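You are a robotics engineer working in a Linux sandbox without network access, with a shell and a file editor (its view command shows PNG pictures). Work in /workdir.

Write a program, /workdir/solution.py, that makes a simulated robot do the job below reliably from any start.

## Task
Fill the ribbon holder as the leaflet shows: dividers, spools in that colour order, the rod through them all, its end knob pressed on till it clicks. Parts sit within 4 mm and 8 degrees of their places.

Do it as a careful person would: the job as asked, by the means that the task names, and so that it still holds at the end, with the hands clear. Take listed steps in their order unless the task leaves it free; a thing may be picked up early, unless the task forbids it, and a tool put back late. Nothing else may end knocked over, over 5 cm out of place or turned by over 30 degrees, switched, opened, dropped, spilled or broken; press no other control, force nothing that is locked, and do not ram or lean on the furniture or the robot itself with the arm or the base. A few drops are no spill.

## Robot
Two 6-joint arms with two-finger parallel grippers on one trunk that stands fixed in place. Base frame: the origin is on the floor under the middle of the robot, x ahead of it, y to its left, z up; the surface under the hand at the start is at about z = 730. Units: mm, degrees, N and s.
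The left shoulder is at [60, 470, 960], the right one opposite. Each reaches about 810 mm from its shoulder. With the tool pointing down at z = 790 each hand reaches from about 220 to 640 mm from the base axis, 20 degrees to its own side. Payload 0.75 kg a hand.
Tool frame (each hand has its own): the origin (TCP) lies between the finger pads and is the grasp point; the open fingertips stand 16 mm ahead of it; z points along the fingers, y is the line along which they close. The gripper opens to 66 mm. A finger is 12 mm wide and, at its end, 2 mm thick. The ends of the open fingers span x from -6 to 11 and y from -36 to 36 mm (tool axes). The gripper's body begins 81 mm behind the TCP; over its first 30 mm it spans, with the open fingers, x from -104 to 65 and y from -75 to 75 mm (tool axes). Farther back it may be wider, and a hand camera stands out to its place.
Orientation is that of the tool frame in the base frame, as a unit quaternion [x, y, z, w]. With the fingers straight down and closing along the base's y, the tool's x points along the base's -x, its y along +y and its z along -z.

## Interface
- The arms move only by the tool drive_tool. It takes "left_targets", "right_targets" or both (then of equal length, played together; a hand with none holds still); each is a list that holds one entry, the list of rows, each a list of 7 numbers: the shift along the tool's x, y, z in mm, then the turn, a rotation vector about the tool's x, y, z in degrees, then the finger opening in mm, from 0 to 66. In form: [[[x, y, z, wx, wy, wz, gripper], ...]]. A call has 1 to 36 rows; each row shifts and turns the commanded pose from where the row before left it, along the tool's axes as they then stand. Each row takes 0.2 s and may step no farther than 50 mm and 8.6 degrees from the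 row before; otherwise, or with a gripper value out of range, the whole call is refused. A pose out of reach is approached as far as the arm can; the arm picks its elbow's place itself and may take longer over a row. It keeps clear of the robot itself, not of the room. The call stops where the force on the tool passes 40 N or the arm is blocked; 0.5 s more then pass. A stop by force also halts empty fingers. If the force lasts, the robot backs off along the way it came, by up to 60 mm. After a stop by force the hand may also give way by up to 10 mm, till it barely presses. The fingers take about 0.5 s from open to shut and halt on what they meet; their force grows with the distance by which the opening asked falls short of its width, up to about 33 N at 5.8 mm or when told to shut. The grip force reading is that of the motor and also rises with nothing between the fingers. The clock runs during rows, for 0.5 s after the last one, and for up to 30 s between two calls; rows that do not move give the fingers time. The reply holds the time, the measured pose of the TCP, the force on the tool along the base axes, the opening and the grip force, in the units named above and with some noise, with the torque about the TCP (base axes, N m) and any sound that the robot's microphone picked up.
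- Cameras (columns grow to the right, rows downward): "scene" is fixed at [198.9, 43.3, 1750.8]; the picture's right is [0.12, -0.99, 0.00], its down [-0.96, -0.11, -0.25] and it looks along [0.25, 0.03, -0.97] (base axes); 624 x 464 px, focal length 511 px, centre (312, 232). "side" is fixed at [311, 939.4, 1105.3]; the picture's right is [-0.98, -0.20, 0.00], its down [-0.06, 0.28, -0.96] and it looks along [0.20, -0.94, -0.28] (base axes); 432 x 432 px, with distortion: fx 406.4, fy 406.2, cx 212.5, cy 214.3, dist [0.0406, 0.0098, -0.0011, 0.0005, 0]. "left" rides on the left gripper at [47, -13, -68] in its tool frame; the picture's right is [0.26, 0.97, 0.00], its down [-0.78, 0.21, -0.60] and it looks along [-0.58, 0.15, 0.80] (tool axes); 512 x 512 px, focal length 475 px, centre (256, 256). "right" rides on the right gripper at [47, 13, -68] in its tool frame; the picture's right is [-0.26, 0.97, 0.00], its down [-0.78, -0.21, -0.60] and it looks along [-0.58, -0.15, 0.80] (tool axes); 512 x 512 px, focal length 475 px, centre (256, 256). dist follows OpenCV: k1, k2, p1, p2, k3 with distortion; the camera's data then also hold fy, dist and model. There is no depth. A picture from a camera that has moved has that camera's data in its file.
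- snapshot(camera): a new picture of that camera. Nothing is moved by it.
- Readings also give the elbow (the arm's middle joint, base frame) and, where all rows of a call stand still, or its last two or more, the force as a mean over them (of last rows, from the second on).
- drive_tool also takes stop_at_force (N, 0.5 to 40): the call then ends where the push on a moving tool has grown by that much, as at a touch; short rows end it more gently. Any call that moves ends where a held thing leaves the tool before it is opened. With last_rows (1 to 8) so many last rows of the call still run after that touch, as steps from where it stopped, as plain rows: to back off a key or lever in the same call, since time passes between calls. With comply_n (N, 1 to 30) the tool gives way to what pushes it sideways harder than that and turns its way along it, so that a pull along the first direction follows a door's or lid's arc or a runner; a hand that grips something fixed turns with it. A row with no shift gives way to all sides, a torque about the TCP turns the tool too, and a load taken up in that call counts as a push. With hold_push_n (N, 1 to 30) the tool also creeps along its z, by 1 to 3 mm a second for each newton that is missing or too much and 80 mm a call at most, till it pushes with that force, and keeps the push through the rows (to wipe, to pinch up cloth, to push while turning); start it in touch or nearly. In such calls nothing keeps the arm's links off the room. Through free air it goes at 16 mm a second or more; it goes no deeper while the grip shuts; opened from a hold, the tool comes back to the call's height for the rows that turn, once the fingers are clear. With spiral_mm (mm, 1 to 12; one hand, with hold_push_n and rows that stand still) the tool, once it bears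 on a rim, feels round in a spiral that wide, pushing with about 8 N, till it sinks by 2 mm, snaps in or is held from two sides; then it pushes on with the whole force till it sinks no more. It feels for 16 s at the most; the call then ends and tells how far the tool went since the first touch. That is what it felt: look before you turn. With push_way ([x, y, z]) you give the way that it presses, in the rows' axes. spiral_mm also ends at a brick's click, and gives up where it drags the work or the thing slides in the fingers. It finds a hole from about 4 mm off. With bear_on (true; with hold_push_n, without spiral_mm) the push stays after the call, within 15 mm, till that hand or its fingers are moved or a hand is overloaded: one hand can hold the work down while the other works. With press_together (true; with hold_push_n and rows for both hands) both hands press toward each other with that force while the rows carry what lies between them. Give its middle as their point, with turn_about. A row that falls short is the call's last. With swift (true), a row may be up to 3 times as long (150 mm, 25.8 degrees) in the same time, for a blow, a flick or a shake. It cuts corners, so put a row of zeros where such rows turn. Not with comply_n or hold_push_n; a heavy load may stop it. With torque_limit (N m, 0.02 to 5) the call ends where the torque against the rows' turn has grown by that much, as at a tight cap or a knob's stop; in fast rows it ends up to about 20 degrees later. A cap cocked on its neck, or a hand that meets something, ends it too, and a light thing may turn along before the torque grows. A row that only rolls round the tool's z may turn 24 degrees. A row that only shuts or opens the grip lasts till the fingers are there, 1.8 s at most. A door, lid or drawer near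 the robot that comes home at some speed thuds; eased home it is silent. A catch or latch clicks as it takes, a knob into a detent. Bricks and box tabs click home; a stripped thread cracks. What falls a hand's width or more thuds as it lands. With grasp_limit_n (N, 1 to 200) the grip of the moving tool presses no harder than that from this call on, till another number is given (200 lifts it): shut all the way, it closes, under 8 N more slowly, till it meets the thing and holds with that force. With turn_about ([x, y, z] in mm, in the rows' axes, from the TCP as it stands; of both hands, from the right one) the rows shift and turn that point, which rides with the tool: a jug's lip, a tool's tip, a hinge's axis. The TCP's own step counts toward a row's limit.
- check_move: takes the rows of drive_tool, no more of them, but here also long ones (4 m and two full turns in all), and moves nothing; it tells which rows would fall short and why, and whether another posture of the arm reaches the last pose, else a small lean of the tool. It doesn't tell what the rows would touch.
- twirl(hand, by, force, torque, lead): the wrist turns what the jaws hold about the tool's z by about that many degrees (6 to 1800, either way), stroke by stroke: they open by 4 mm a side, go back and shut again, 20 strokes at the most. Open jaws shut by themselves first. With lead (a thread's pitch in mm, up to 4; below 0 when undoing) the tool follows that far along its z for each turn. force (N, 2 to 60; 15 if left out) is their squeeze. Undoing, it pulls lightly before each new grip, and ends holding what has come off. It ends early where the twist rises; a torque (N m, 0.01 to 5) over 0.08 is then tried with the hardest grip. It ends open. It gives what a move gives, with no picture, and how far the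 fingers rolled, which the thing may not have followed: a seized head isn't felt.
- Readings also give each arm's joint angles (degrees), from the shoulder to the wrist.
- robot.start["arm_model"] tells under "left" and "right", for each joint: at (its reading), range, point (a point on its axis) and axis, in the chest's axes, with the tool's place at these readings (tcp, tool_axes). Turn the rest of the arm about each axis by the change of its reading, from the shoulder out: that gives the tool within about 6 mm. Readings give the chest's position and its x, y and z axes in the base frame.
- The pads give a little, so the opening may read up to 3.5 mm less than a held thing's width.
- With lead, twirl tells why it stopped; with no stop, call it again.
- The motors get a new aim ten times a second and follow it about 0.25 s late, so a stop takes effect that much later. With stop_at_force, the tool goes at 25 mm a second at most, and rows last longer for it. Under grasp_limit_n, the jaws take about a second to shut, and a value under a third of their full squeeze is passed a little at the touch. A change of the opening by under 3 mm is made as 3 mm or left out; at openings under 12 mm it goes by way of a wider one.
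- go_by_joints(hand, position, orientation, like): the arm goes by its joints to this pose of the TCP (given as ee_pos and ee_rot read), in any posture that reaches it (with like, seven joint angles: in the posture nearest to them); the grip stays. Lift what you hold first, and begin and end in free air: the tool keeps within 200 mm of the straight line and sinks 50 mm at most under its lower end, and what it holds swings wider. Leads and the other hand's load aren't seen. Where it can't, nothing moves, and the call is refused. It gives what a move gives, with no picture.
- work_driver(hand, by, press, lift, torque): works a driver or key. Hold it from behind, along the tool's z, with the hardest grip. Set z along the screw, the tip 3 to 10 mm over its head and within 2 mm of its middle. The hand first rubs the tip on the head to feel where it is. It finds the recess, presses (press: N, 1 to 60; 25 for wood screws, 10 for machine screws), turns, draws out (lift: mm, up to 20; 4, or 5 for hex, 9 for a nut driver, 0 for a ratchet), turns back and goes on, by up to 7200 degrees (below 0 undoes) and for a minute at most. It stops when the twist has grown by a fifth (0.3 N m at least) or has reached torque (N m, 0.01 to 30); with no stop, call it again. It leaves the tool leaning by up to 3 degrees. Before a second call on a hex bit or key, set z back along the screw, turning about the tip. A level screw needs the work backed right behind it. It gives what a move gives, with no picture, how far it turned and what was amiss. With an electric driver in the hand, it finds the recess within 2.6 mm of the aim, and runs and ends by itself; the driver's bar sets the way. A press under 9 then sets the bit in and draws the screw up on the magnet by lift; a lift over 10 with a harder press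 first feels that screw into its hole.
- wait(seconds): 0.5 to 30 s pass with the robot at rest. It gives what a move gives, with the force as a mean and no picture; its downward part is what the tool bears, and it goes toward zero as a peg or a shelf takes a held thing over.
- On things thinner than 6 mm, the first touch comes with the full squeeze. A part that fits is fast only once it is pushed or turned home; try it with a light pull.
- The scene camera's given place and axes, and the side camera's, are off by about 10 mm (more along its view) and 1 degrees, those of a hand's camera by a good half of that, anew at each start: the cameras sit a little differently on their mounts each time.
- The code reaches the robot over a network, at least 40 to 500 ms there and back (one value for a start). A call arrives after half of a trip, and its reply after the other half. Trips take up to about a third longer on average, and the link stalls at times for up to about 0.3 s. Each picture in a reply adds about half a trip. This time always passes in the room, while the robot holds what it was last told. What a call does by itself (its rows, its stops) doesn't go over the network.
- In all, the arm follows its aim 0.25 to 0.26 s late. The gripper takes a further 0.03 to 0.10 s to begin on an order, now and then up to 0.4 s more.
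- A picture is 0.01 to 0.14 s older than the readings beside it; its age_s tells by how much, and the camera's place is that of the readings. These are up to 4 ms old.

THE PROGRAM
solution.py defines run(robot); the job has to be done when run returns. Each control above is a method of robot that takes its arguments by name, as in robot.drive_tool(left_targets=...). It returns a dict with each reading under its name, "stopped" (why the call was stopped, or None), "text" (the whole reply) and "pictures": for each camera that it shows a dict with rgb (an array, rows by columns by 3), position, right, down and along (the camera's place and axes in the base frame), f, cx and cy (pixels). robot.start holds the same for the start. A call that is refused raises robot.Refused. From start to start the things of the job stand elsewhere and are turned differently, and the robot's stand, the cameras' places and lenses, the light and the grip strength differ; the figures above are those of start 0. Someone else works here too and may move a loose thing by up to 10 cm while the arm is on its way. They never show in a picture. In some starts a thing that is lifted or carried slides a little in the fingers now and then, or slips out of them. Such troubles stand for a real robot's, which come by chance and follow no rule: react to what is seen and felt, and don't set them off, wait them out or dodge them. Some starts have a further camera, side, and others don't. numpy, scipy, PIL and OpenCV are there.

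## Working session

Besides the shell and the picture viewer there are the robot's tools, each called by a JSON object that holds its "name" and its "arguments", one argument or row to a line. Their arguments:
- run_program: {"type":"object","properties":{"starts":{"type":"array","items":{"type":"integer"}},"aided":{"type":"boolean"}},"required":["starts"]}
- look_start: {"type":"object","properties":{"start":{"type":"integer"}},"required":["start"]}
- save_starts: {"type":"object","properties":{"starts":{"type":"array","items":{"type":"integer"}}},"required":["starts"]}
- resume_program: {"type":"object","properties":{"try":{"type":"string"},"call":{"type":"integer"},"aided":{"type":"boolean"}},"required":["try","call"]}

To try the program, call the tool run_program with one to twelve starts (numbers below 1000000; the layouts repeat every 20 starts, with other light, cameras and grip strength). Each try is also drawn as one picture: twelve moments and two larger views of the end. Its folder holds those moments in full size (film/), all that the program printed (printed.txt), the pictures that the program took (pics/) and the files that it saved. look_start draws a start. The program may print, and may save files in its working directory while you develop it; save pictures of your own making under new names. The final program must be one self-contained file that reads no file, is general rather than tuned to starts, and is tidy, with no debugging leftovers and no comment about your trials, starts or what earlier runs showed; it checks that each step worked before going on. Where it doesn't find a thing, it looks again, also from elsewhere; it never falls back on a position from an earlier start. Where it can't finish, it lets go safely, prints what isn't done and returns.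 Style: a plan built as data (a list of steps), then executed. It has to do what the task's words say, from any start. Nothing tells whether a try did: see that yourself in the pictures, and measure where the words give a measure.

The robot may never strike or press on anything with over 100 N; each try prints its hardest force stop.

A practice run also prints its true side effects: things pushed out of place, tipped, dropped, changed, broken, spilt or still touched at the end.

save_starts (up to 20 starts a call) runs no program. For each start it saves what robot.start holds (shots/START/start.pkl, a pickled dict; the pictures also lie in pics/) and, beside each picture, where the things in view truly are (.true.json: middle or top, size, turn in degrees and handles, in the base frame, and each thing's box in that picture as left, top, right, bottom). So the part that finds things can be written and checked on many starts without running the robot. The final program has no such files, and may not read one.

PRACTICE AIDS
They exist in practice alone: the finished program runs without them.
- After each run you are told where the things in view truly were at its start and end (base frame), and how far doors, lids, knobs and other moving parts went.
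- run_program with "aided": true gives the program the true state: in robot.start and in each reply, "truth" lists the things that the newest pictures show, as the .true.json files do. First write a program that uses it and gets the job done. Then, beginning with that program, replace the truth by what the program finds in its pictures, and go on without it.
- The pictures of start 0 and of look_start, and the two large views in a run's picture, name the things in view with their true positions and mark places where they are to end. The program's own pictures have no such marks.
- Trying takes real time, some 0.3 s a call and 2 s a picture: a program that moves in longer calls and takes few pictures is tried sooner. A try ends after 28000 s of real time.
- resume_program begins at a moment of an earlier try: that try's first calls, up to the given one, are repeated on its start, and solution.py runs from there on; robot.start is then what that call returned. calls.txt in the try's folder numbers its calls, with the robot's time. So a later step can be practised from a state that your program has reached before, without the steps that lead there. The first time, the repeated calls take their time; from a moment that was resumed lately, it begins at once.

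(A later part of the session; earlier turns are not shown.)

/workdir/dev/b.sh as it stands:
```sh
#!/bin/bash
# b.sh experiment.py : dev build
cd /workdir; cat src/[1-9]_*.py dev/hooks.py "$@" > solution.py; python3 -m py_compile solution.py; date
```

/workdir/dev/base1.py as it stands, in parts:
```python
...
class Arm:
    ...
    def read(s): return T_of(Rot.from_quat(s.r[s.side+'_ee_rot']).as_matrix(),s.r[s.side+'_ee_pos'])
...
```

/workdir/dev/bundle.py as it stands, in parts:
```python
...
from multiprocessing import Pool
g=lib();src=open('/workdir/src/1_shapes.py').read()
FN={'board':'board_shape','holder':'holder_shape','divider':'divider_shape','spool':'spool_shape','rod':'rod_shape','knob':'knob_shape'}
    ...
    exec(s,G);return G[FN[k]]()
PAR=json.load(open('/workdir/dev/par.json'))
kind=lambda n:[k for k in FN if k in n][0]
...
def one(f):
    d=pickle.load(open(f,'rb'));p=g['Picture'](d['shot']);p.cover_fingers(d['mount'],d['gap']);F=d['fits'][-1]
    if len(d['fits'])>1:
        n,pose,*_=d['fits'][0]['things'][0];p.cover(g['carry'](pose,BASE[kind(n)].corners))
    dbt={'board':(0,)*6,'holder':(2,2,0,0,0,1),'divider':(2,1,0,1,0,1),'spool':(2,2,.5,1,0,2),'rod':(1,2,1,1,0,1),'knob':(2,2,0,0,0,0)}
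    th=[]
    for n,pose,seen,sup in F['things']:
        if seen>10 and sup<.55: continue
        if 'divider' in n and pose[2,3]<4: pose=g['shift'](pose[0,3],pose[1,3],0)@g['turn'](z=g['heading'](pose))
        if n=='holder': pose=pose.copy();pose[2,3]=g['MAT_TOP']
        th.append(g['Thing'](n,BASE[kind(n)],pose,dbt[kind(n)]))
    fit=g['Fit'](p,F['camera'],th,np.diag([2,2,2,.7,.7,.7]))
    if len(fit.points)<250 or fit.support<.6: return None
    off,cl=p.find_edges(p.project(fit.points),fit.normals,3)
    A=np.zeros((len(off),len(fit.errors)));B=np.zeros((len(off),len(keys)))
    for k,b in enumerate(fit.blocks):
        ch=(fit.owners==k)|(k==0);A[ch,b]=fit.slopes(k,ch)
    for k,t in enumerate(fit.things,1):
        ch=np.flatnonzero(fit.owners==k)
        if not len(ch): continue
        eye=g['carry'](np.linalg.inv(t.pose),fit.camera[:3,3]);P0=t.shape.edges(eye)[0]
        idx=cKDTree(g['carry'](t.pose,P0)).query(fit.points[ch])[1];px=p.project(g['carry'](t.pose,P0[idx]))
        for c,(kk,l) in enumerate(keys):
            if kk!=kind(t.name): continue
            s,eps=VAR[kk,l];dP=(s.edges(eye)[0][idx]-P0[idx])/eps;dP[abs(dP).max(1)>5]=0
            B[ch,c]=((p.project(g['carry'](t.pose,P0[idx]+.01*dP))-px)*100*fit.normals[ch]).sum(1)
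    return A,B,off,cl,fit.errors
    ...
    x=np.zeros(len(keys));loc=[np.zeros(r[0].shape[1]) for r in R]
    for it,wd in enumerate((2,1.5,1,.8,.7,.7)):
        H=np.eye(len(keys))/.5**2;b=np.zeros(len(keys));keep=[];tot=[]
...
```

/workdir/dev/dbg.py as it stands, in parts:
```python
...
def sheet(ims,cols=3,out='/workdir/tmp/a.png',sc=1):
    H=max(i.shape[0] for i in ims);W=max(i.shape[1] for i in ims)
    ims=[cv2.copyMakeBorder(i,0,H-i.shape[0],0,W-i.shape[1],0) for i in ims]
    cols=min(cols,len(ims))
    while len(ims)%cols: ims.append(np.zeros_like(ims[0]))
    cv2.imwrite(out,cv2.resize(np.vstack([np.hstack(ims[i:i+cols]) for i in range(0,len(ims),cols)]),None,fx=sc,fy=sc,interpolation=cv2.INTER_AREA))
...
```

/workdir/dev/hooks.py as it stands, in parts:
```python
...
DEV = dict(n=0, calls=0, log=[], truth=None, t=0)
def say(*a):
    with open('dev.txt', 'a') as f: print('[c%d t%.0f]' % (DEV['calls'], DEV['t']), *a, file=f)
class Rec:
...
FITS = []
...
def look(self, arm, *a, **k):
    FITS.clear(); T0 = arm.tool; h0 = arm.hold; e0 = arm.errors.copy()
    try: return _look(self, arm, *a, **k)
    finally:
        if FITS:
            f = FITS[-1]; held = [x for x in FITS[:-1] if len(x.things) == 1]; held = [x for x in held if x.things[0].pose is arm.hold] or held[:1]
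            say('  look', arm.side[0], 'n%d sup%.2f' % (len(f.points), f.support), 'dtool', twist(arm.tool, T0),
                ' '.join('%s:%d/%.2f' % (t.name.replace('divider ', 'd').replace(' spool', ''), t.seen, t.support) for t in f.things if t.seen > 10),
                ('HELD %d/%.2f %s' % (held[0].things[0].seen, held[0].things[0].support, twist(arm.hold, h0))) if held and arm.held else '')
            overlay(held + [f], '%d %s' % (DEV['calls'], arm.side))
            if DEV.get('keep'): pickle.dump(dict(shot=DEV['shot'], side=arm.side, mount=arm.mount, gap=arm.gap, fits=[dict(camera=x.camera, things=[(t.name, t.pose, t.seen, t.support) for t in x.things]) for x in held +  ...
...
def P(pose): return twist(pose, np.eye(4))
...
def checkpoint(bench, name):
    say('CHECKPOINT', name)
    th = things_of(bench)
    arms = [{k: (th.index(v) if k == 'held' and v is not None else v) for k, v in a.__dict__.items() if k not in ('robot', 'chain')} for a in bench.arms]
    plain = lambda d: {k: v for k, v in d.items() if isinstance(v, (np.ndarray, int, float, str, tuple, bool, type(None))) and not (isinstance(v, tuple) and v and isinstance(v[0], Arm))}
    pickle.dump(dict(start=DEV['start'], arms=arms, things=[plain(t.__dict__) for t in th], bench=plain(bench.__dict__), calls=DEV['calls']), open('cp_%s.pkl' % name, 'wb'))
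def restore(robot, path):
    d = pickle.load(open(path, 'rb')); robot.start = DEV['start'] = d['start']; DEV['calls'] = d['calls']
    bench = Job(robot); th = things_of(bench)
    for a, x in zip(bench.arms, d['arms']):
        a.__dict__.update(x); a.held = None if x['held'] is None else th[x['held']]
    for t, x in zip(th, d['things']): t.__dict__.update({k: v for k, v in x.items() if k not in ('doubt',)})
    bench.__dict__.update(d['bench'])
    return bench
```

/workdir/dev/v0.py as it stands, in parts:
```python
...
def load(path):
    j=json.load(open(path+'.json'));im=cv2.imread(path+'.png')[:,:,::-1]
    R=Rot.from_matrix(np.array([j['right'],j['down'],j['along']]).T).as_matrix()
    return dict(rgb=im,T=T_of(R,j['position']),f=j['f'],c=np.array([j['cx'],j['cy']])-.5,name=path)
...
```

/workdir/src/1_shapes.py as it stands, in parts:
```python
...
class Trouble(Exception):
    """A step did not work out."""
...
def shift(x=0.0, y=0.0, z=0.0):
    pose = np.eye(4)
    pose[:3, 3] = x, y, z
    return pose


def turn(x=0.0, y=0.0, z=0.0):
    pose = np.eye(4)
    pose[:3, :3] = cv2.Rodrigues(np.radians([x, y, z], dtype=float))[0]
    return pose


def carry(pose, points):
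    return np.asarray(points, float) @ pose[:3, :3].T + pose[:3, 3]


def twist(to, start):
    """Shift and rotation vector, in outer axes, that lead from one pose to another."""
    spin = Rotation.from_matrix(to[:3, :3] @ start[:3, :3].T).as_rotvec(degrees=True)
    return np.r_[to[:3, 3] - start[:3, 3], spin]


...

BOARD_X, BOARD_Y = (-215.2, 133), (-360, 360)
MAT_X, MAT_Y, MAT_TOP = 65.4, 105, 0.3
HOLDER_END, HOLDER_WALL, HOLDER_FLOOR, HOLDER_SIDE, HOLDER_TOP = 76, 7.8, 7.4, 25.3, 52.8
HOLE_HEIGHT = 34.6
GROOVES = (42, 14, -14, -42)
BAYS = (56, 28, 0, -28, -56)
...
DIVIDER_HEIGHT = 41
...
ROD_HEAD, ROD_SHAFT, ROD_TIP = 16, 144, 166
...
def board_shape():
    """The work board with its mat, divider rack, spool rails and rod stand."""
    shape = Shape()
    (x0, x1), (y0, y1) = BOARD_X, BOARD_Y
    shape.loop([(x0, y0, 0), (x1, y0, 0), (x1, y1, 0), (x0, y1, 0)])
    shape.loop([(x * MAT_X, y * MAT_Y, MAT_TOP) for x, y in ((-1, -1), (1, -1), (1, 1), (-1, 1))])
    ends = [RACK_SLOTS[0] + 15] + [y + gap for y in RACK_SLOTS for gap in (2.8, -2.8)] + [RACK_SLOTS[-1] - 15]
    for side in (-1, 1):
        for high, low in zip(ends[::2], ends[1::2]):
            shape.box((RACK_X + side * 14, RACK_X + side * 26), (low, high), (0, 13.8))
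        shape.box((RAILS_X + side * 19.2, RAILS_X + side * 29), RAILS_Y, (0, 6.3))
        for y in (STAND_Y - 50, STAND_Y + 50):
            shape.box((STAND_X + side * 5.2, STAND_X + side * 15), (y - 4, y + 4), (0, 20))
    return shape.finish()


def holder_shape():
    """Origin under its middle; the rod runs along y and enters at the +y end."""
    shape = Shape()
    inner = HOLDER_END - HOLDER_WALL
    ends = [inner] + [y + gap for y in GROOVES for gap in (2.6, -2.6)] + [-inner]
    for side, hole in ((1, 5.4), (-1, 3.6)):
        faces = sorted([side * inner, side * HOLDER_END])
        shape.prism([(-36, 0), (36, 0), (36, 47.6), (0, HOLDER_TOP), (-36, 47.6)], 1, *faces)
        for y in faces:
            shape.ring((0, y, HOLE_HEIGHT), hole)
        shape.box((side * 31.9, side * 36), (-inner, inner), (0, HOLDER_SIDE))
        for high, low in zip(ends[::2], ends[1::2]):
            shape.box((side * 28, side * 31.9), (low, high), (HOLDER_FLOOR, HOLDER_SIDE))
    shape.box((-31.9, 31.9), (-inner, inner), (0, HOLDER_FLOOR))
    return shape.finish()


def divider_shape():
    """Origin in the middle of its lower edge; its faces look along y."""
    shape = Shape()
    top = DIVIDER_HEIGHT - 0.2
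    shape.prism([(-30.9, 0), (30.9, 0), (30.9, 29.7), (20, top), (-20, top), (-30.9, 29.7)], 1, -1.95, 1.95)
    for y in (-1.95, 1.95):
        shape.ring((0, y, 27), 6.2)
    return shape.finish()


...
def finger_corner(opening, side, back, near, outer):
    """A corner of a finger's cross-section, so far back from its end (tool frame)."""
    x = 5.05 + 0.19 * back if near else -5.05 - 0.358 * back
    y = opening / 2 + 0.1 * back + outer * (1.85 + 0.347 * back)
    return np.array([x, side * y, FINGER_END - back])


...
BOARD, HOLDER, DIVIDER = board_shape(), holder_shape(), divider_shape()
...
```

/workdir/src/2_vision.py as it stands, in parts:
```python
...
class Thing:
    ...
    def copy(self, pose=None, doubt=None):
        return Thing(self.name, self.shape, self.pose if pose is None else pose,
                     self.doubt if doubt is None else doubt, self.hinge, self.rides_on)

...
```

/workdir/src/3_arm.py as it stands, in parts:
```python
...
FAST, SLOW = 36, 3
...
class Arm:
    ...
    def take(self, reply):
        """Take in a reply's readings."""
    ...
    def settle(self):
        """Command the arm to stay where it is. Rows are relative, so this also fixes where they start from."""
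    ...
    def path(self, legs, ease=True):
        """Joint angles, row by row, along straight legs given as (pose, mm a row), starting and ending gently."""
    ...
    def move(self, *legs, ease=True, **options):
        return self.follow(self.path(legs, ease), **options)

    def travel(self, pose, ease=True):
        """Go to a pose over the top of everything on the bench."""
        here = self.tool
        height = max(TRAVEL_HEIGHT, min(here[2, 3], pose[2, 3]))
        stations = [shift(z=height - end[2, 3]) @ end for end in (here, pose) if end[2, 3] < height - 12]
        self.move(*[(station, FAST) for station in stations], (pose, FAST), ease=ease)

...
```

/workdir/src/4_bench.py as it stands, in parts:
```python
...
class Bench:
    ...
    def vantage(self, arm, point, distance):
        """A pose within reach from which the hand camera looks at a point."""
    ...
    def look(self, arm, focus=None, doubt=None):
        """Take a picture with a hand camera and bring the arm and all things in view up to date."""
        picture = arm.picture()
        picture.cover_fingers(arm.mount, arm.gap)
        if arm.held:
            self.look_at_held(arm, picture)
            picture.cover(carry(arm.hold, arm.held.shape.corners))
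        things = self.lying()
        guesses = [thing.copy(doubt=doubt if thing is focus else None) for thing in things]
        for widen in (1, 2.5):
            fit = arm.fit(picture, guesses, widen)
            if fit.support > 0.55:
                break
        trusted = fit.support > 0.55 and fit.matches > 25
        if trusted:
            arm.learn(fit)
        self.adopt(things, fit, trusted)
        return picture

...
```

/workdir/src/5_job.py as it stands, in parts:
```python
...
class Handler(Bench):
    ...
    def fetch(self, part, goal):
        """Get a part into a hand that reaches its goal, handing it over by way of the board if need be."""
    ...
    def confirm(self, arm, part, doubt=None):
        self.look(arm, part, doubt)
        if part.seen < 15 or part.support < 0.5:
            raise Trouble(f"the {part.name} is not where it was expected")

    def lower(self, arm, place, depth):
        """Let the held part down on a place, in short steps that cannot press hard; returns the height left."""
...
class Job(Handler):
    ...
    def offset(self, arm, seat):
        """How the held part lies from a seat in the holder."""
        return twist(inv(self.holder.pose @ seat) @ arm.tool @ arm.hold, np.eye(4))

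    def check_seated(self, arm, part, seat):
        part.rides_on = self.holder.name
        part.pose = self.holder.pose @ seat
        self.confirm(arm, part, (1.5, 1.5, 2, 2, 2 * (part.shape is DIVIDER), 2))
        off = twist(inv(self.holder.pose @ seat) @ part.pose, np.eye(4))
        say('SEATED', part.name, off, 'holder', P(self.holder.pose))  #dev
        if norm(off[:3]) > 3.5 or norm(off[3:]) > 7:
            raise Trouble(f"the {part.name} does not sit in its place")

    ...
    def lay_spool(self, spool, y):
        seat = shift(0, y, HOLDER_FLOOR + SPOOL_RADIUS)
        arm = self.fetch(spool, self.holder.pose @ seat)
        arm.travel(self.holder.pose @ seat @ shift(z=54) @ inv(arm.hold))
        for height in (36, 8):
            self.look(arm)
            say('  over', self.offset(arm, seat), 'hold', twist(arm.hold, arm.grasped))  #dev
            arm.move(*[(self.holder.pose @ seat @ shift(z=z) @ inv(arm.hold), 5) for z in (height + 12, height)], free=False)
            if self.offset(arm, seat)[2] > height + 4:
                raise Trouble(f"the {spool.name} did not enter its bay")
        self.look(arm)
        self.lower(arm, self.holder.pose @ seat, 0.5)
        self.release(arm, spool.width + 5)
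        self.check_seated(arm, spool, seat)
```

```bash
cd /workdir; for s in 0 3 4 10; do echo == $s; grep -E "PECK|SEATED|route|TEXT" runs/015_start$s/dev.txt | cut -c1-150; done
```

```text
== 0
[c13 t24] route divider 1 right lean 20 [-178. -105.    0.]
[c29 t48] route divider 1 left lean 10 None
[c41 t71]   PECK (0, 0) [-0.6 -0.3 -2.4  0.1 -0.1  0.1] [ 0.8 -0.6  3.1]
[c50 t80] SEATED divider 1 [0.7 1.2 1.7 2.1 3.4 0.7] holder [0.8 0.3 0.3 0.  0.  0.3]
[c50 t80] route divider 2 right lean 10 [-178. -105.    0.]
[c69 t110] route divider 2 left lean 10 None
[c81 t134]   PECK (0, 0) [-0.3 -0.3 -3.9  0.2  0.3  0.1] [0.  0.4 3.1]
[c89 t142] SEATED divider 2 [-0.2 -0.2  0.8 -0.1  0.4  0.1] holder [0.9 0.5 0.3 0.  0.  0.3]
[c89 t142] route divider 3 right lean 10 [-178. -105.    0.]
[c107 t172] route divider 3 left lean 10 None
[c119 t196]   PECK (0, 0) [-0.8  0.5 -2.5 -0.2 -0.1 -0.1] [ 0.3 -0.1  3.5]
[c128 t206] SEATED divider 3 [-0.6  3.2  1.6  4.7  1.2  1.2] holder [0.4 0.4 0.3 0.  0.  0.3]
== 3
[c13 t24] route divider 1 right lean 10 [-178.  -30.    0.]
[c29 t48] route divider 1 left lean 10 None
[c41 t72]   PECK (0, 0) [ 0.8  0.8 -3.2 -0.  -0.  -0.1] [ 0.2 -0.3  2.9]
[c49 t81] SEATED divider 1 [-0.1 -0.4  1.5  0.   0.6  0.4] holder [1.8 1.2 0.3 0.  0.  0.2]
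[c49 t81] route divider 2 right lean 35 None
[c61 t105]   PECK (0, 0) [-1.4 -1.7 -6.2 -0.4  0.3 -0. ] [-4.3 -7.3  2.3]
[c68 t113] SEATED divider 2 [-0.6 -0.   0.8  0.   0.5 -0.1] holder [2.7 0.  0.3 0.  0.  0.1]
[c68 t113] route divider 3 right lean 25 None
[c78 t132]   PECK (0, 0) [-0.7 -2.1 -5.4 -0.6  0.3  0.2] [-4.9 -5.6  1.8]
[c86 t141] SEATED divider 3 [-0.4  0.4  0.8  0.1  0.7 -0. ] holder [ 1.9 -1.2  0.3  0.   0.  -0.2]
[c86 t141] route divider 4 right lean 10 None
[c96 t159]   PECK (0, 0) [ 0.4  0.5 -0.2  0.2 -0.1  0.1] [0.  2.1 7.9]
[c99 t163]   PECK (0, 0) [-0.1 -0.3  0.5  0.   0.   0.1] [-4.4 -2.9  7.6]
[c102 t166]   PECK (-1, 0) [-0.   0.2 -0.5 -0.1 -0.1  0.1] [1.9 1.9 9. ]
[c105 t170]   PECK (1, 0) [ 0.4 -0.7 -4.7  0.1  0.2  0. ] [-2.  -3.   2.6]
[c113 t178] SEATED divider 4 [ 0.1  0.5  1.8 -0.1  0.5  0.2] holder [ 1.6 -2.6  0.3  0.   0.  -0.3]
[c113 t178] route red spool right lean 10 [-178.   -30.    26.8]
[c129 t202] route red spool left lean 10 None
[c151 t236] SEATED red spool [ 0.5 -1.4  1.5  0.4  0.  -1.9] holder [ 1.6 -2.3  0.3  0.   0.  -0.3]
[c151 t236] route orange spool right lean 35 None
[c174 t273] SEATED orange spool [ 1.3  1.4  1.5 -0.8 -0.   1. ] holder [ 1.8 -2.2  0.3  0.   0.  -0.3]
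[c174 t273] route yellow spool right lean 30 None
[c194 t304] SEATED yellow spool [ 1.3  2.5  1.  -0.   0.   0.3] holder [ 2.  -0.5  0.3  0.   0.  -0.6]
[c194 t304] route green spool right lean 20 None
[c215 t333] SEATED green spool [ 0.9  0.6  1.2 -1.4 -0.   1.1] holder [ 1.8  1.4  0.3  0.   0.  -0.5]
[c215 t333] route purple spool right lean 10 None
[c235 t361] SEATED purple spool [ 2.   1.2  1.8 -2.2 -0.   0.7] holder [ 1.9 -0.1  0.3  0.   0.  -0.6]
== 4
[c13 t24] route divider 1 right lean 30 [-178. -120.    0.]
[c30 t49] route divider 1 left lean 10 None
[c44 t74]   PECK (0, 0) [ 0.3 -1.3 -0.1 -0.  -0.3 -0. ] [ 4.  -2.1 11.2]
[c47 t78]   PECK (0, 0) [-0.5  0.8 -0.4 -0.1 -0.1  0.2] [-4.2  1.2  6.6]
[c50 t81]   PECK (-1, 0) [-0.6  0.5 -1.5 -0.  -0.3  0. ] [0.4 1.5 4.3]
[c59 t91] SEATED divider 1 [-0.2 -0.   1.5  0.4  1.9  0.1] holder [0.4 1.1 0.3 0.  0.  0.2]
[c59 t91] route divider 2 right lean 20 [-178. -120.    0.]
[c79 t122] route divider 2 left lean 10 None
[c91 t146]   PECK (0, 0) [-0.   0.6 -3.2 -0.   0.  -0. ] [ 0.8 -1.   2.5]
[c99 t154] SEATED divider 2 [ 0.5 -0.5  1.1 -0.1  1.8  0.1] holder [-0.6  1.8  0.3  0.   0.   0.3]
[c99 t154] route divider 3 right lean 15 [-178. -120.    0.]
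[c117 t184] route divider 3 left lean 15 None
[c131 t209]   PECK (0, 0) [-1.1 -0.  -3.9 -0.1 -0.1 -0.1] [ 0.8 -1.2  2.5]
[c139 t218] SEATED divider 3 [-1.7 -0.   1.6  0.4 -0.6 -0.4] holder [-0.9  1.8  0.3  0.   0.   0.2]
[c139 t218] route divider 4 right lean 10 [-178. -120.    0.]
[c158 t249] route divider 4 left lean 20 None
[c170 t272]   PECK (0, 0) [-0.5  0.3 -4.5  0.1 -0.1 -0.3] [-0.8 -0.1  2.8]
[c179 t281] SEATED divider 4 [-0.5  0.2  1.4  0.2  0.1  0.3] holder [-0.3  0.3  0.3  0.   0.   0.3]
[c179 t281] route red spool left lean 30 None
[c202 t311] SEATED red spool [-0.1  1.5  1.6 -0.2  0.   2. ] holder [-0.5  0.4  0.3  0.   0.   0.2]
[c202 t311] route orange spool right lean 10 [-178.  -120.    26.8]
[c220 t339] route orange spool left lean 10 None
[c243 t374] SEATED orange spool [-1.2 -0.6  1.3  0.1  0.  -0. ] holder [-0.6  0.6  0.3  0.   0.   0.2]
[c243 t374] route yellow spool right lean 10 [-178.  -120.    26.8]
[c262 t404] route yellow spool left lean 15 None
[c284 t437] SEATED yellow spool [ 2.1 -0.2  2.  -0.1 -0.  -0.1] holder [-0.4  0.9  0.3  0.   0.   0.3]
[c284 t437] route green spool left lean 20 None
[c304 t463] SEATED green spool [-1.   1.8  2.1 -1.   0.   1.4] holder [-0.5 -0.   0.3  0.   0.   0.4]
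[c304 t463] route purple spool right lean 10 [-178.  -120.    26.8]
[c322 t491] route purple spool left lean 25 None
[c344 t526] SEATED purple spool [-0.2 -2.2  2.  -0.1 -0.  -0.4] holder [1.8 1.2 0.3 0.  0.  0.1]
== 10
[c13 t26] route divider 1 right lean 25 None
[c23 t46]   PECK (0, 0) [ 0.1 -0.3 -2.6  0.1  0.  -0.4] [0.2 1.9 1.2]
[c33 t57] SEATED divider 1 [-0.2  0.7  0.2  0.2 -0.   0.1] holder [ 2.3 -0.8  0.3  0.   0.   0.1]
[c33 t57] route divider 2 right lean 15 None
[c43 t77]   PECK (0, 0) [ 0.  -0.1 -2.6  0.  -0.1  0.1] [-0.3  0.5  1.9]
[c52 t88] SEATED divider 2 [-0.2 -0.2  0.5 -0.   0.3 -0. ] holder [ 1.8 -0.7  0.3  0.   0.  -0.4]
[c52 t88] route divider 3 right lean 10 None
[c62 t107]   PECK (0, 0) [ 0.  -0.   0.1  0.2 -0.1 -0.4] [-3.3 -1.9  5.9]
[c65 t112]   PECK (0, 0) [ 0.3  0.1 -1.6  0.1 -0.1 -0. ] [0.3 1.  3.1]
[c74 t123] SEATED divider 3 [0.3 0.4 0.5 0.3 0.1 0.1] holder [ 1.7 -0.3  0.3  0.   0.  -0.5]
[c74 t123] route divider 4 right lean 10 None
[c84 t143]   PECK (0, 0) [ 0.5 -0.6 -3.7 -0.1  0.1 -0.1] [-1.1 -2.   2.5]
[c93 t154] SEATED divider 4 [ 0.3  0.3  0.8  0.1  0.3 -0.1] holder [ 1.8 -1.2  0.3  0.   0.  -0.7]
[c93 t154] route red spool right lean 35 None
[c115 t188] SEATED red spool [ 0.6  4.5  0.5 -1.2 -0.   0.1] holder [ 2.1 -1.   0.3  0.   0.  -0.7]
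```

View /workdir/runs/015_start4/film.png

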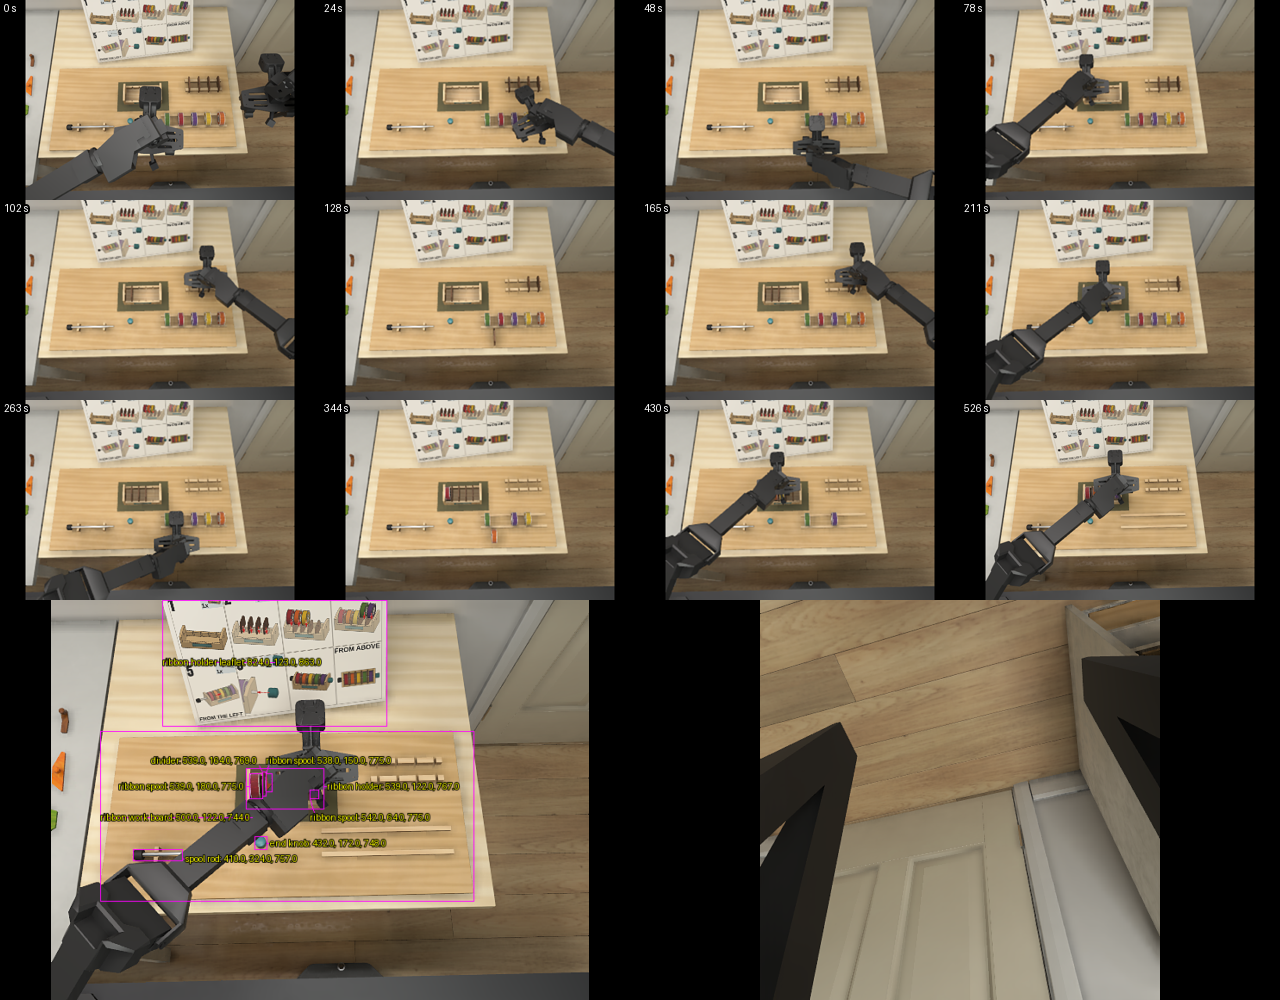

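```bash
cd /workdir; sed -e "s/'holder':(2,2,0,0,0,1)/'holder':(0,)*6/" -e "s/pose=pose.copy();pose\[2,3\]=g\['MAT_TOP'\]/pose=g['shift'](z=g['MAT_TOP'])/" -e "s#dev/par.json#dev/par2.json#" -e "s#/.5\*\*2#/1.5**2#" -e "s/(2,1.5,1,.8,.7,.7)/(3,2,1.5,1,.8,.7,.7,.7)/" dev/bundle.py > dev/bundle2.py
python3 - <<'E'
import json
p=json.load(open('/workdir/dev/par.json'))
p['holder']=["36","47.6","HOLDER_TOP","HOLDER_END","HOLDER_WALL","HOLDER_FLOOR","HOLDER_SIDE","31.9","28","2.6","HOLE_HEIGHT","5.4","3.6"]
p['board']=[x.replace('19.4','19.2').replace('28.1','29') for x in p['board']]
json.dump(p,open('/workdir/dev/par.json','w'));json.dump(p,open('/workdir/dev/par2.json','w'))
E
python3 dev/bundle2.py '01[345]_*/k0[0-2]*.pkl' '01[345]_*/k03[0-7].pkl'; python3 dev/bundle.py '015_*/k*[02468].pkl'
```

```text
72 66
inliers 0.898
inliers 0.923
inliers 0.923
inliers 0.922
inliers 0.921
inliers 0.919
inliers 0.918
inliers 0.917
board BOARD_X.0-0.16(0.04) BOARD_X.1+0.48(0.06) MAT_X+0.03(0.03) MAT_Y+0.11(0.02) MAT_TOP+0.03(0.03) 2.8+0.06(0.01) 14+0.00(0.01) 26+0.06(0.01) 13.8-0.06(0.02) 19.2+0.08(0.01) 29-0.13(0.01) 6.3-0.02(0.02) RAILS_Y.0+0.23(0.09) RAILS_Y.1-0.25(0.04) RAILS_X-0.11(0.03) 5.2+0.00(1.50) 20+0.00(1.50)
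holder 36+0.00(0.02) 47.6+0.81(0.04) HOLDER_TOP+0.83(0.05) HOLDER_END-0.15(0.02) HOLDER_WALL+0.02(0.01) HOLDER_FLOOR+1.14(0.03) HOLDER_SIDE+0.99(0.03) 31.9-0.07(0.03) 28-0.04(0.02) 2.6+0.02(0.01) HOLE_HEIGHT+1.06(0.11) 5.4+0.07(0.10) 3.6-0.03(0.11)
divider 30.9-0.02(0.04) 29.7-0.18(0.06) 20-0.02(0.04) DIVIDER_HEIGHT-0.19(0.04) 1.95+0.02(0.00) 27-0.28(0.05) 6.2-0.03(0.03)
spool SPOOL_RADIUS-0.03(0.02) SPOOL_HALF+0.04(0.01) 25.8-0.03(0.02) 22.9-0.08(0.02) 15-0.04(0.03) 7.9-0.03(0.01)
knob KNOB_RADIUS-0.07(0.05) 16.7-0.35(0.17) 10.6-0.08(0.03)
85 71
inliers 0.925
inliers 0.940
inliers 0.941
inliers 0.941
inliers 0.940
inliers 0.939
board BOARD_X.0+0.04(0.11) BOARD_X.1+0.65(0.08) MAT_X+0.23(0.05) MAT_Y+0.07(0.04) MAT_TOP+0.25(0.04) 2.8+0.01(0.01) 14-0.00(0.01) 26+0.05(0.02) 13.8+0.02(0.02) 19.2+0.11(0.01) 29-0.22(0.02) 6.3+0.07(0.02) RAILS_Y.0-0.16(0.11) RAILS_Y.1-0.46(0.07) RAILS_X-0.09(0.06) 5.2+0.00(0.50) 20+0.00(0.50)
holder 36+0.13(0.02) 47.6-0.01(0.05) HOLDER_TOP-0.09(0.05) HOLDER_END+0.18(0.03) HOLDER_WALL+0.08(0.01) HOLDER_FLOOR+0.18(0.04) HOLDER_SIDE+0.15(0.04) 31.9+0.08(0.02) 28+0.05(0.02) 2.6-0.01(0.01) HOLE_HEIGHT+0.13(0.06) 5.4+0.08(0.04) 3.6+0.12(0.05)
divider 30.9+0.19(0.04) 29.7-0.09(0.06) 20+0.11(0.04) DIVIDER_HEIGHT-0.14(0.05) 1.95+0.00(0.00) 27-0.22(0.06) 6.2-0.00(0.03)
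spool SPOOL_RADIUS+0.01(0.02) SPOOL_HALF+0.04(0.01) 25.8-0.00(0.02) 22.9+0.02(0.03) 15-0.04(0.03) 7.9+0.03(0.01)
knob KNOB_RADIUS-0.17(0.06) 16.7+0.56(0.19) 10.6-0.30(0.07)
```

```bash
cd /workdir; tail -22 runs/015_start0/dev.txt | cut -c1-220; tail -22 runs/015_start10/dev.txt| cut -c1-220; python3 - <<'E'
import sys,glob,cv2;sys.path.insert(0,'/workdir/dev');from dbg import sheet
fs=sorted(glob.glob('/workdir/runs/015_start0/v*.jpg'))[-3:]+sorted(glob.glob('/workdir/runs/015_start10/v*.jpg'))[-6:]
sheet([cv2.imread(f) for f in fs],3,sc=.9)
E
```

```text
[c95 t156]   look r n574 sup0.83 dtool [-0.4  0.5 -0.5  0.1 -0.3  0.2] board:369/0.83 d3:145/0.78 d4:60/0.87 
[c95 t156]   miss [ 0.2  0.4 -0.5 -0.1 -0.3 -0. ]
[c97 t158]   gap 2.8 32.9 [-0.5 -0.1 -0.6  0.   0.1  0.1]
[c100 t165]   look r n96 sup0.82 dtool [-0.3  0.8 -0.8  0.  -0.6 -0.1] board:89/0.89 HELD 54/0.94 [-0.5  0.  -0.3  0.  -0.3 -0.2]
[c101 t166]   lower 2.0 [ 0.3 -1.2  1.4 -0.2 -0.   0.2] [-3.2 -8.1  2.4]
[c102 t168]   lower -3.1 [ 0.7  0.9 -0.3  0.2 -0.2 -0.2] [ -4.2 -10.2   6.4]
[c107 t172]   look r n926 sup0.83 dtool [-0.2  0.2 -0.1  0.  -0.   0.1] board:375/0.90 holder:94/0.73 d3:136/0.65 red:194/0.84 green:127/0.87 
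[c107 t172]   stands [-0.1  0.6  0.   0.   0.  -0.2]
[c107 t172] route divider 3 left lean 10 None
[c111 t183]   look l n766 sup0.83 dtool [-1.  -1.3  0.1  0.2 -0.2 -0. ] board:195/0.93 holder:210/0.84 d3:134/0.73 green:217/0.80 
[c113 t185]   look l n769 sup0.81 dtool [ 0.1  0.2  0.1 -0.  -0.  -0.1] board:207/0.92 holder:118/0.78 d3:182/0.75 green:261/0.77 
[c113 t185]   miss [-0.2  0.3 -1.6 -0.2 -0.1  0.2]
[c115 t188]   gap 2.8 32.6 [ 0.4  1.  -0.3 -0.2  0.1 -0.1]
[c118 t194]   look l n303 sup0.77 dtool [ 1.5 -0.1 -0.5  0.   0.   0.1] holder:146/0.94 d1:67/0.54 d2:86/0.67 HELD 61/0.96 [ 1.   0.1  0.2 -0.8  2.1 -0. ]
[c118 t194]   over [1.5 1.4 7.2 0.8 2.4 0.6] hold [ 1.   0.1  0.2 -0.8  2.1 -0. ]
[c119 t196]   PECK (0, 0) [-0.8  0.5 -2.5 -0.2 -0.1 -0.1] [ 0.3 -0.1  3.5]
[c120 t197]   lower -1.0 [ 0.8 -0.8  0.5 -0.2 -0.2 -0.1] [-4.3  3.9  3. ]
[c121 t198]   lower -1.0 [-0.2 -0.1 -1.7  0.1 -0.  -0. ] [ 1.5 -1.3  1.4]
[c122 t199]   lower 2.0 [-0.  -0.1  3.  -0.2 -0.1 -0.1] [-0.7 -0.3  5.7]
[c123 t200]   lower -1.0 [ 1.1 -0.9  2.7 -0.3 -0.3  0.1] [-4.4  4.6  5.6]
[c128 t206]   look l n599 sup0.79 dtool [-0.7 -0.  -0.4  0.   0.  -0.2] board:79/1.00 holder:194/0.89 d1:71/0.55 d2:127/0.77 d3:128/0.67 
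[c128 t206] SEATED divider 3 [-0.6  3.2  1.6  4.7  1.2  1.2] holder [0.4 0.4 0.3 0.  0.  0.3]
[c86 t146]   lower 2.0 [-0.  -0.3  2.1 -0.3  0.1 -0.2] [-0.2 -1.2  2.5]
[c87 t148]   lower -1.0 [ 0.3  0.3  0.4 -0.2  0.1  0.1] [-1.  -0.6  5. ]
[c88 t149]   lower -1.0 [ 0.3  0.4  0.4 -0.2  0.1  0.1] [ 1.1  1.7 -1.6]
[c93 t154]   look r n749 sup0.88 dtool [-0.7 -0.2 -0.   0.  -0.   0. ] board:104/0.99 holder:308/0.93 d2:98/0.88 d3:104/0.73 d4:132/0.76 
[c93 t154] SEATED divider 4 [ 0.3  0.3  0.8  0.1  0.3 -0.1] holder [ 1.8 -1.2  0.3  0.   0.  -0.7]
[c93 t154] CHECKPOINT div
[c93 t154] route red spool right lean 35 None
[c95 t159]   look r n844 sup0.93 dtool [ 0.1  1.  -2.  -0.1 -0.4 -0.2] board:330/0.91 holder:77/0.96 red:154/0.89 green:77/0.98 purple:197/0.94 
[c97 t162]   look r n1043 sup0.88 dtool [ 1.1 -0.4 -0.4  0.2 -0.1  0.2] board:296/0.91 red:369/0.82 green:208/0.94 purple:170/0.91 
[c97 t162]   miss [-2.6  0.9  0.9 -0.1 -0.1  0.1]
[c99 t164]   look r n1044 sup0.89 dtool [ 0.7 -0.2 -0.1  0.1 -0.1 -0. ] board:297/0.92 red:371/0.83 green:211/0.94 purple:165/0.89 
[c99 t164]   miss [-1.6  0.9  0.6 -0.1 -0.   0.2]
[c101 t167]   gap 17.4 33.2 [-0.7  1.1 -0.7 -0.2  0.1 -0.2]
[c104 t173]   look r n200 sup0.91 dtool [ 0.6 -0.2  0.7  0.1  0.4 -0.1] board:80/1.00 holder:56/0.75 d2:47/0.92 d3:17/1.00 HELD 298/0.82 [ 0.6 -0.7 -0.5  1.7  1.1 -0.9]
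[c104 t173]   over [ 0.6 -0.2 55.1 -1.9  1.6 -0.4] hold [ 0.6 -0.7 -0.5  1.7  1.1 -0.9]
[c106 t176]   look r n291 sup0.89 dtool [ 0.7 -0.7 -1.   0.  -0.3  0. ] board:80/1.00 holder:106/0.82 d2:89/0.87 d3:13/1.00 HELD 299/0.82 [ 0.   0.1  0.  -0.1  0.   0.1]
[c106 t176]   over [ 0.3 -1.  34.3  0.2 -0.2  0.2] hold [ 0.7 -0.6 -0.4  1.5  1.1 -0.9]
[c108 t179]   look r n340 sup0.84 dtool [ 0.6 -0.2 -0.5  0.  -0.2  0. ] board:73/1.00 holder:101/0.88 d1:50/0.49 d2:102/0.85 d3:14/1.00 HELD 300/0.73 [-0.1 -0.   0.   0.1 -0.1 -0. ]
[c109 t181]   lower 0.9 [-1.2  0.5  0.9 -0.1  0.1  0.1] [-1.8 -3.4  3.6]
[c110 t182]   lower -0.5 [-0.8  0.8  0.4  0.1  0.1  0.1] [-0.7 -0.7  3.5]
[c115 t188]   look r n403 sup0.66 dtool [ 0.7 -0.4 -0.3 -0.   0.1 -0.2] board:113/0.95 holder:82/0.31 d1:41/0.44 d2:74/0.39 red:84/1.00 
[c115 t188] SEATED red spool [ 0.6  4.5  0.5 -1.2 -0.   0.1] holder [ 2.1 -1.   0.3  0.   0.  -0.7]
```

View /workdir/tmp/a.png

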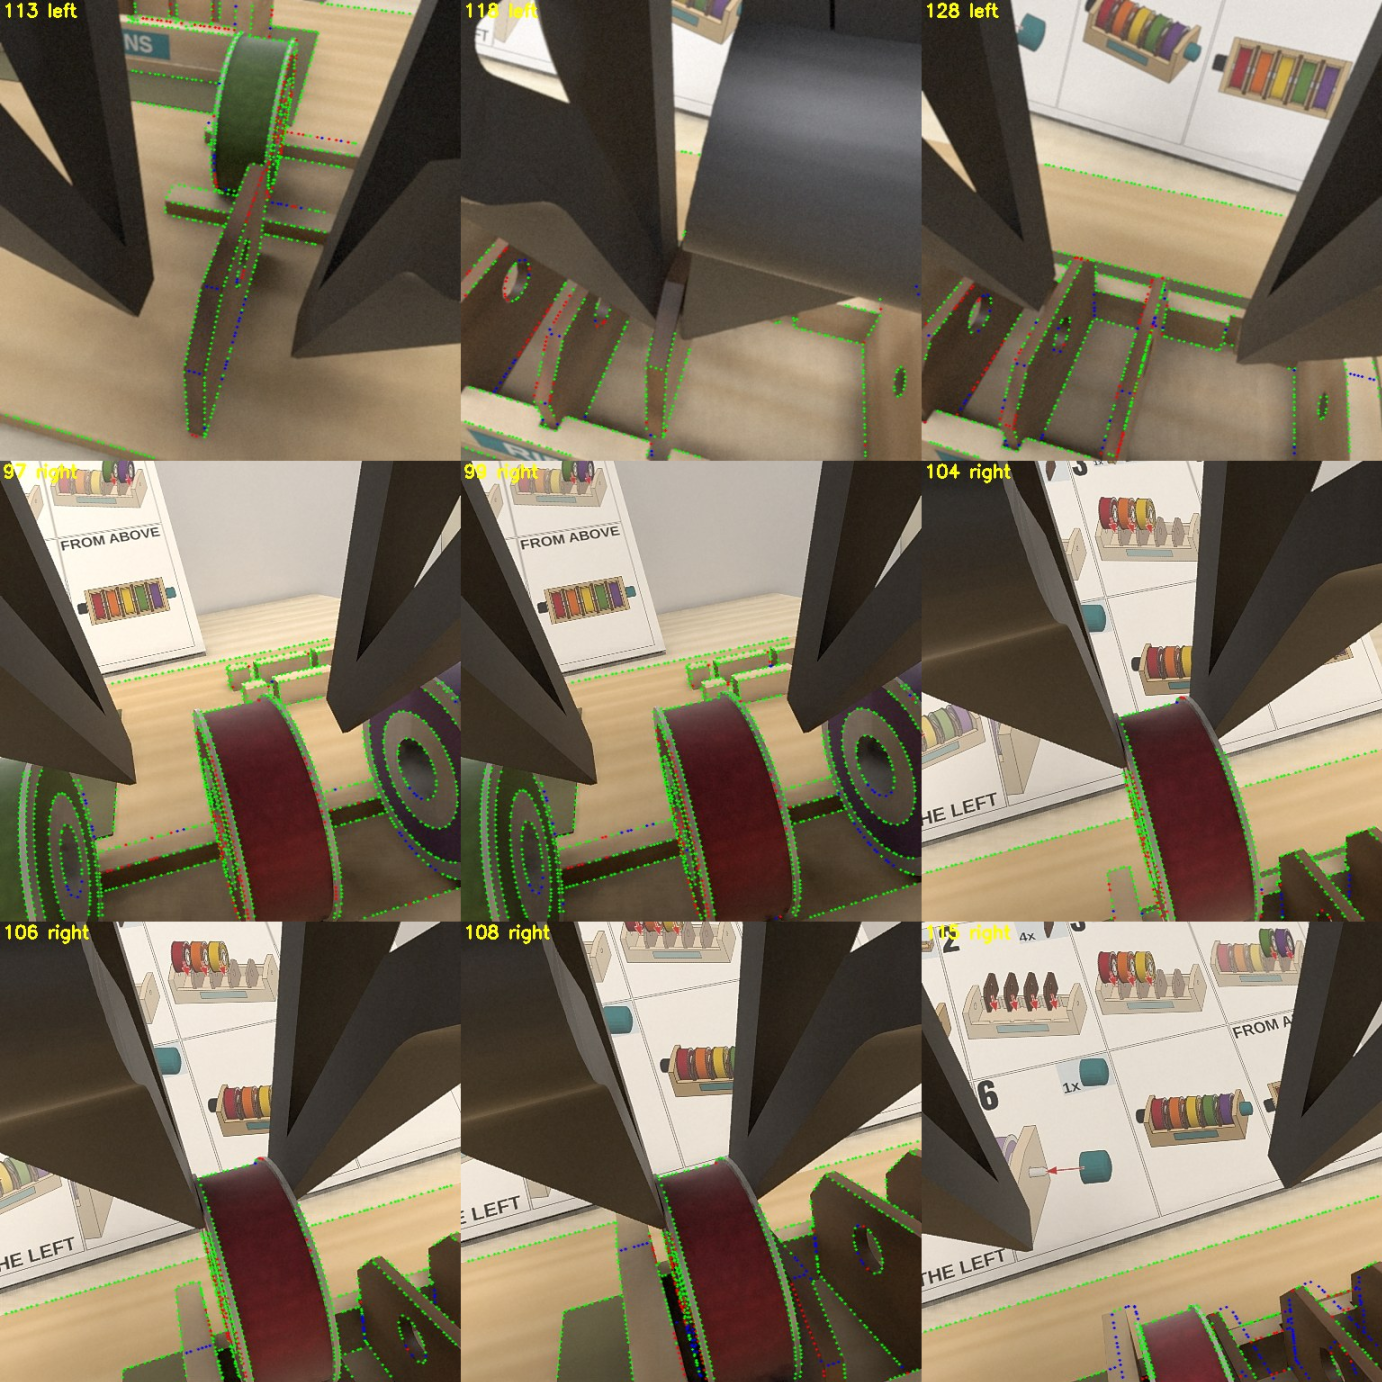

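```bash
cd /workdir; python3 - <<'E'
s=open('src/1_shapes.py').read()
for a,b in [('(-215.2, 133)','(-215.2, 133.5)'),('65.4, 105, 0.3','65.4, 105, 0.8'),
('= 76, 7.8, 7.4, 25.3, 52.8','= 76, 7.9, 8, 25.8, 53'),('HOLE_HEIGHT = 34.6','HOLE_HEIGHT = 35.1'),
('side * 29)','side * 28.8)'),('(36, 47.6), (0, HOLDER_TOP), (-36, 47.6)','(36, 47.9), (0, HOLDER_TOP), (-36, 47.9)'),('(0, y, 27), 6.2','(0, y, 26.8), 6.2'),('DIVIDER_HEIGHT - 0.2','DIVIDER_HEIGHT - 0.3')]:
    assert a in s,a
    s=s.replace(a,b)
open('src/1_shapes.py','w').write(s)
s=open('src/4_bench.py').read()
a=s.index("        guesses = [thing.copy(doubt=doubt if");b=s.index("        trusted =")
s=s[:a]+'''        guesses = [thing.copy(doubt=doubt if thing is focus else None) for thing in things]
        fit = arm.fit(picture, guesses)
        holder = fit.things[1]
        if fit.support < 0.6 or holder.seen > 30 and holder.support < 0.7:
            guesses[1].doubt = 4 * guesses[1].doubt
            wider = arm.fit(picture, guesses, 2.5 if fit.support < 0.6 else 1)
            fit = wider if wider.support > fit.support + 0.03 else fit
'''+s[b:]
open('src/4_bench.py','w').write(s)
s=open('src/5_job.py').read()
s=s.replace('''        part.pose = self.holder.pose @ seat
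        self.confirm(arm, part, (1.5, 1.5, 2, 2, 2 * (part.shape is DIVIDER), 2))
''','''        part.pose = self.holder.pose @ seat
        arm.move((self.vantage(arm, part.pose[:3, 3] + (0, 0, 10), 150), FAST))
        self.confirm(arm, part, (0.7, 0.4, 2, 0.5, 2, 0.5) if part.shape is DIVIDER else (2, 2, 2, 0.5, 0, 2))
''')
s=s.replace('''        self.lower(arm, self.holder.pose @ seat, 0.5)
''','''        tips = carry(seat @ inv(arm.hold), [finger_corner(0, 1, 0, near, 0) for near in (0, 1)])
        rim = HOLDER_TOP if abs(y) == max(BAYS) else HOLDER_FLOOR + DIVIDER_HEIGHT
        self.lower(arm, self.holder.pose @ seat @ shift(z=max(rim + 1 - tips[:, 2].min(), 0)), 0)
''')
s+='''
    def thread_rod(self):
        rod, seat = self.rod, shift(0, HOLDER_END, HOLE_HEIGHT)
        arm = self.fetch(rod, self.holder.pose @ seat)

        def drawn_out(out, aim=(0, 0)):
            """The tool's pose with the rod so far from home, and its tip off the axis by the aim."""
            inside = ROD_TIP - out
            if inside < 30:
                return self.holder.pose @ seat @ shift(aim[0], out, aim[1]) @ inv(arm.hold)
            sway = turn(x=-np.degrees(aim[1] / inside), z=np.degrees(aim[0] / inside))
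            return self.holder.pose @ seat @ sway @ shift(y=out) @ inv(arm.hold)

        def tip():  #dev
            return carry(inv(self.holder.pose @ seat) @ arm.tool @ arm.hold, [(0, -ROD_TIP, 0)])[0]  #dev

        arm.travel(shift(z=15) @ drawn_out(ROD_TIP + 20))
        self.look(arm)
        arm.move((drawn_out(ROD_TIP + 8), 6))
        self.look(arm)
        aims = iter([(r * np.cos(a), r * np.sin(a)) for r, a in zip(np.linspace(0, 4, 24), np.arange(24) * 2.4 + 1.57)])
        aim, out = next(aims), self.offset(arm, seat)[1]
        while out > 1.5:
            before, target = out, max(out - 9, -1)
            arm.move((drawn_out(target, aim), 4), free=False)
            self.look(arm)
            out = self.offset(arm, seat)[1]
            say('  FEED %.1f' % target, np.array(aim), self.offset(arm, seat), 'tip', tip(), arm.force, 'holder', P(self.holder.pose)[[0, 1, 5]], 'hold', twist(arm.hold, arm.grasped))  #dev
            if before - out < 0.5 * (before - target) and out > 1.5:
                aim = next(aims, None)
                if aim is None:
                    raise Trouble("the rod does not go through")
                arm.move((drawn_out(out + 4, aim), 4), free=False)
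                out = self.offset(arm, seat)[1]
'''
open('src/5_job.py','w').write(s)
s=open('dev/hooks.py').read()
s=s.replace("    bench.__dict__.update(d['bench'])\n","    bench.__dict__.update(d['bench']); bench.holder.pose[2, 3] = MAT_TOP\n")
s=s.replace("held = [x for x in FITS[:-1] if len(x.things) == 1];","f = ([x for x in FITS if x.things[1:] and x.things[1].seen == self.holder.seen and x.things[1].support == self.holder.support] or [f])[-1]; held = [x for x in FITS[:-1] if len(x.things) == 1];")
s+='''
def resume(robot, paths):
    """Pick the checkpoint whose joints match the present readings."""
    now = robot.start
    for path in paths:
        d = pickle.load(open('/workdir/runs/' + path, 'rb'))
        if all(abs(np.array(a['reply'][a['side'] + '_ee_pos']) - now[a['side'] + '_ee_pos']).max() < 3 for a in d['arms']):
            job = restore(robot, '/workdir/runs/' + path); DEV['t'] = now['clock']; say('RESUMED', path)
            for arm in job.arms: arm.take(now)
            return job
    raise SystemExit('no checkpoint')
'''
open('dev/hooks.py','w').write(s)
E
cat > dev/j2.py <<'E'

def run(robot):
    import glob
    robot = Rec(robot); DEV['keep'] = 1
    job = resume(robot, [p[14:] for p in sorted(glob.glob('/workdir/runs/*/cp_spools.pkl'))])
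    for arm in job.arms: arm.settle()
    job.thread_rod()
    checkpoint(job, 'rod')
E
dev/b.sh dev/j2.py; tail -3 runs/015_start3/calls.txt
```

```text
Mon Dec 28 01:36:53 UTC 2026
233 360.2 s drive_tool
234 361.3 s drive_tool
235 361.4 s snapshot
```

{"name": "resume_program", "arguments": {
  "try": "015_start3",
  "call": 235,
  "aided": true
}}

```text
start 3: the program ran to its end; ended at 427 s after 57 calls; force stops 0; side effects: ribbon rod is still touched; picture: runs/016_start3/film.png
truly, at the start (base frame, mm): ribbon spool middle [330.0, -125.0, 765.0], turned 0.0 degrees; ribbon spool middle [330.0, -281.0, 765.0], turned 0.0 degrees; ribbon spool middle [330.0, -229.0, 765.0], turned 0.0 degrees; ribbon spool middle [330.0, -73.0, 765.0], turned 0.0 degrees; ribbon spool middle [330.0, -177.0, 765.0], turned 0.0 degrees; divider middle [480.0, -168.0, 759.0], turned -90.0 degrees; divider middle [480.0, -208.0, 759.0], turned -90.0 degrees; divider middle [480.0, -248.0, 759.0], turned -90.0 degrees; divider middle [480.0, -288.0, 759.0], turned -90.0 degrees; spool rod middle [310.0, 224.0, 757.0], turned -179.0 degrees; end knob middle [354.0, -19.0, 748.0], turned -73.0 degrees; ribbon holder middle [440.0, 22.0, 767.0], turned -90.0 degrees; ribbon work board middle [400.0, 22.0, 744.0], turned -90.0 degrees; ribbon holder leaflet middle [738.0, 3.0, 863.0], turned -103.0 degrees
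truly, at the end (base frame, mm): ribbon spool middle [443.0, 78.0, 775.0], turned -1.0 degrees; ribbon spool middle [444.0, 51.0, 775.0], turned 0.0 degrees; ribbon spool middle [444.0, 22.0, 775.0], turned 0.0 degrees; ribbon spool middle [443.0, -6.0, 775.0], turned 1.0 degrees; ribbon spool middle [443.0, -34.0, 775.0], turned 2.0 degrees; divider middle [443.0, 62.0, 769.0], turned -90.0 degrees; divider middle [442.0, 34.0, 769.0], turned -90.0 degrees; divider middle [441.0, 6.0, 769.0], turned -90.0 degrees; divider middle [442.0, -22.0, 769.0], turned -90.0 degrees; spool rod middle [442.0, 23.0, 775.0], turned 46.0 degrees; end knob middle [354.0, -19.0, 748.0], turned -73.0 degrees; ribbon holder middle [442.0, 20.0, 767.0], turned -90.0 degrees; ribbon work board middle [400.0, 22.0, 744.0], turned -90.0 degrees; ribbon holder leaflet middle [738.0, 3.0, 863.0], turned -103.0 degrees; leaf pane middle [502.0, 496.0, 739.0], turned 144.0 degrees; picture work board middle [570.0, 22.0, 408.0], turned -90.0 degrees
```

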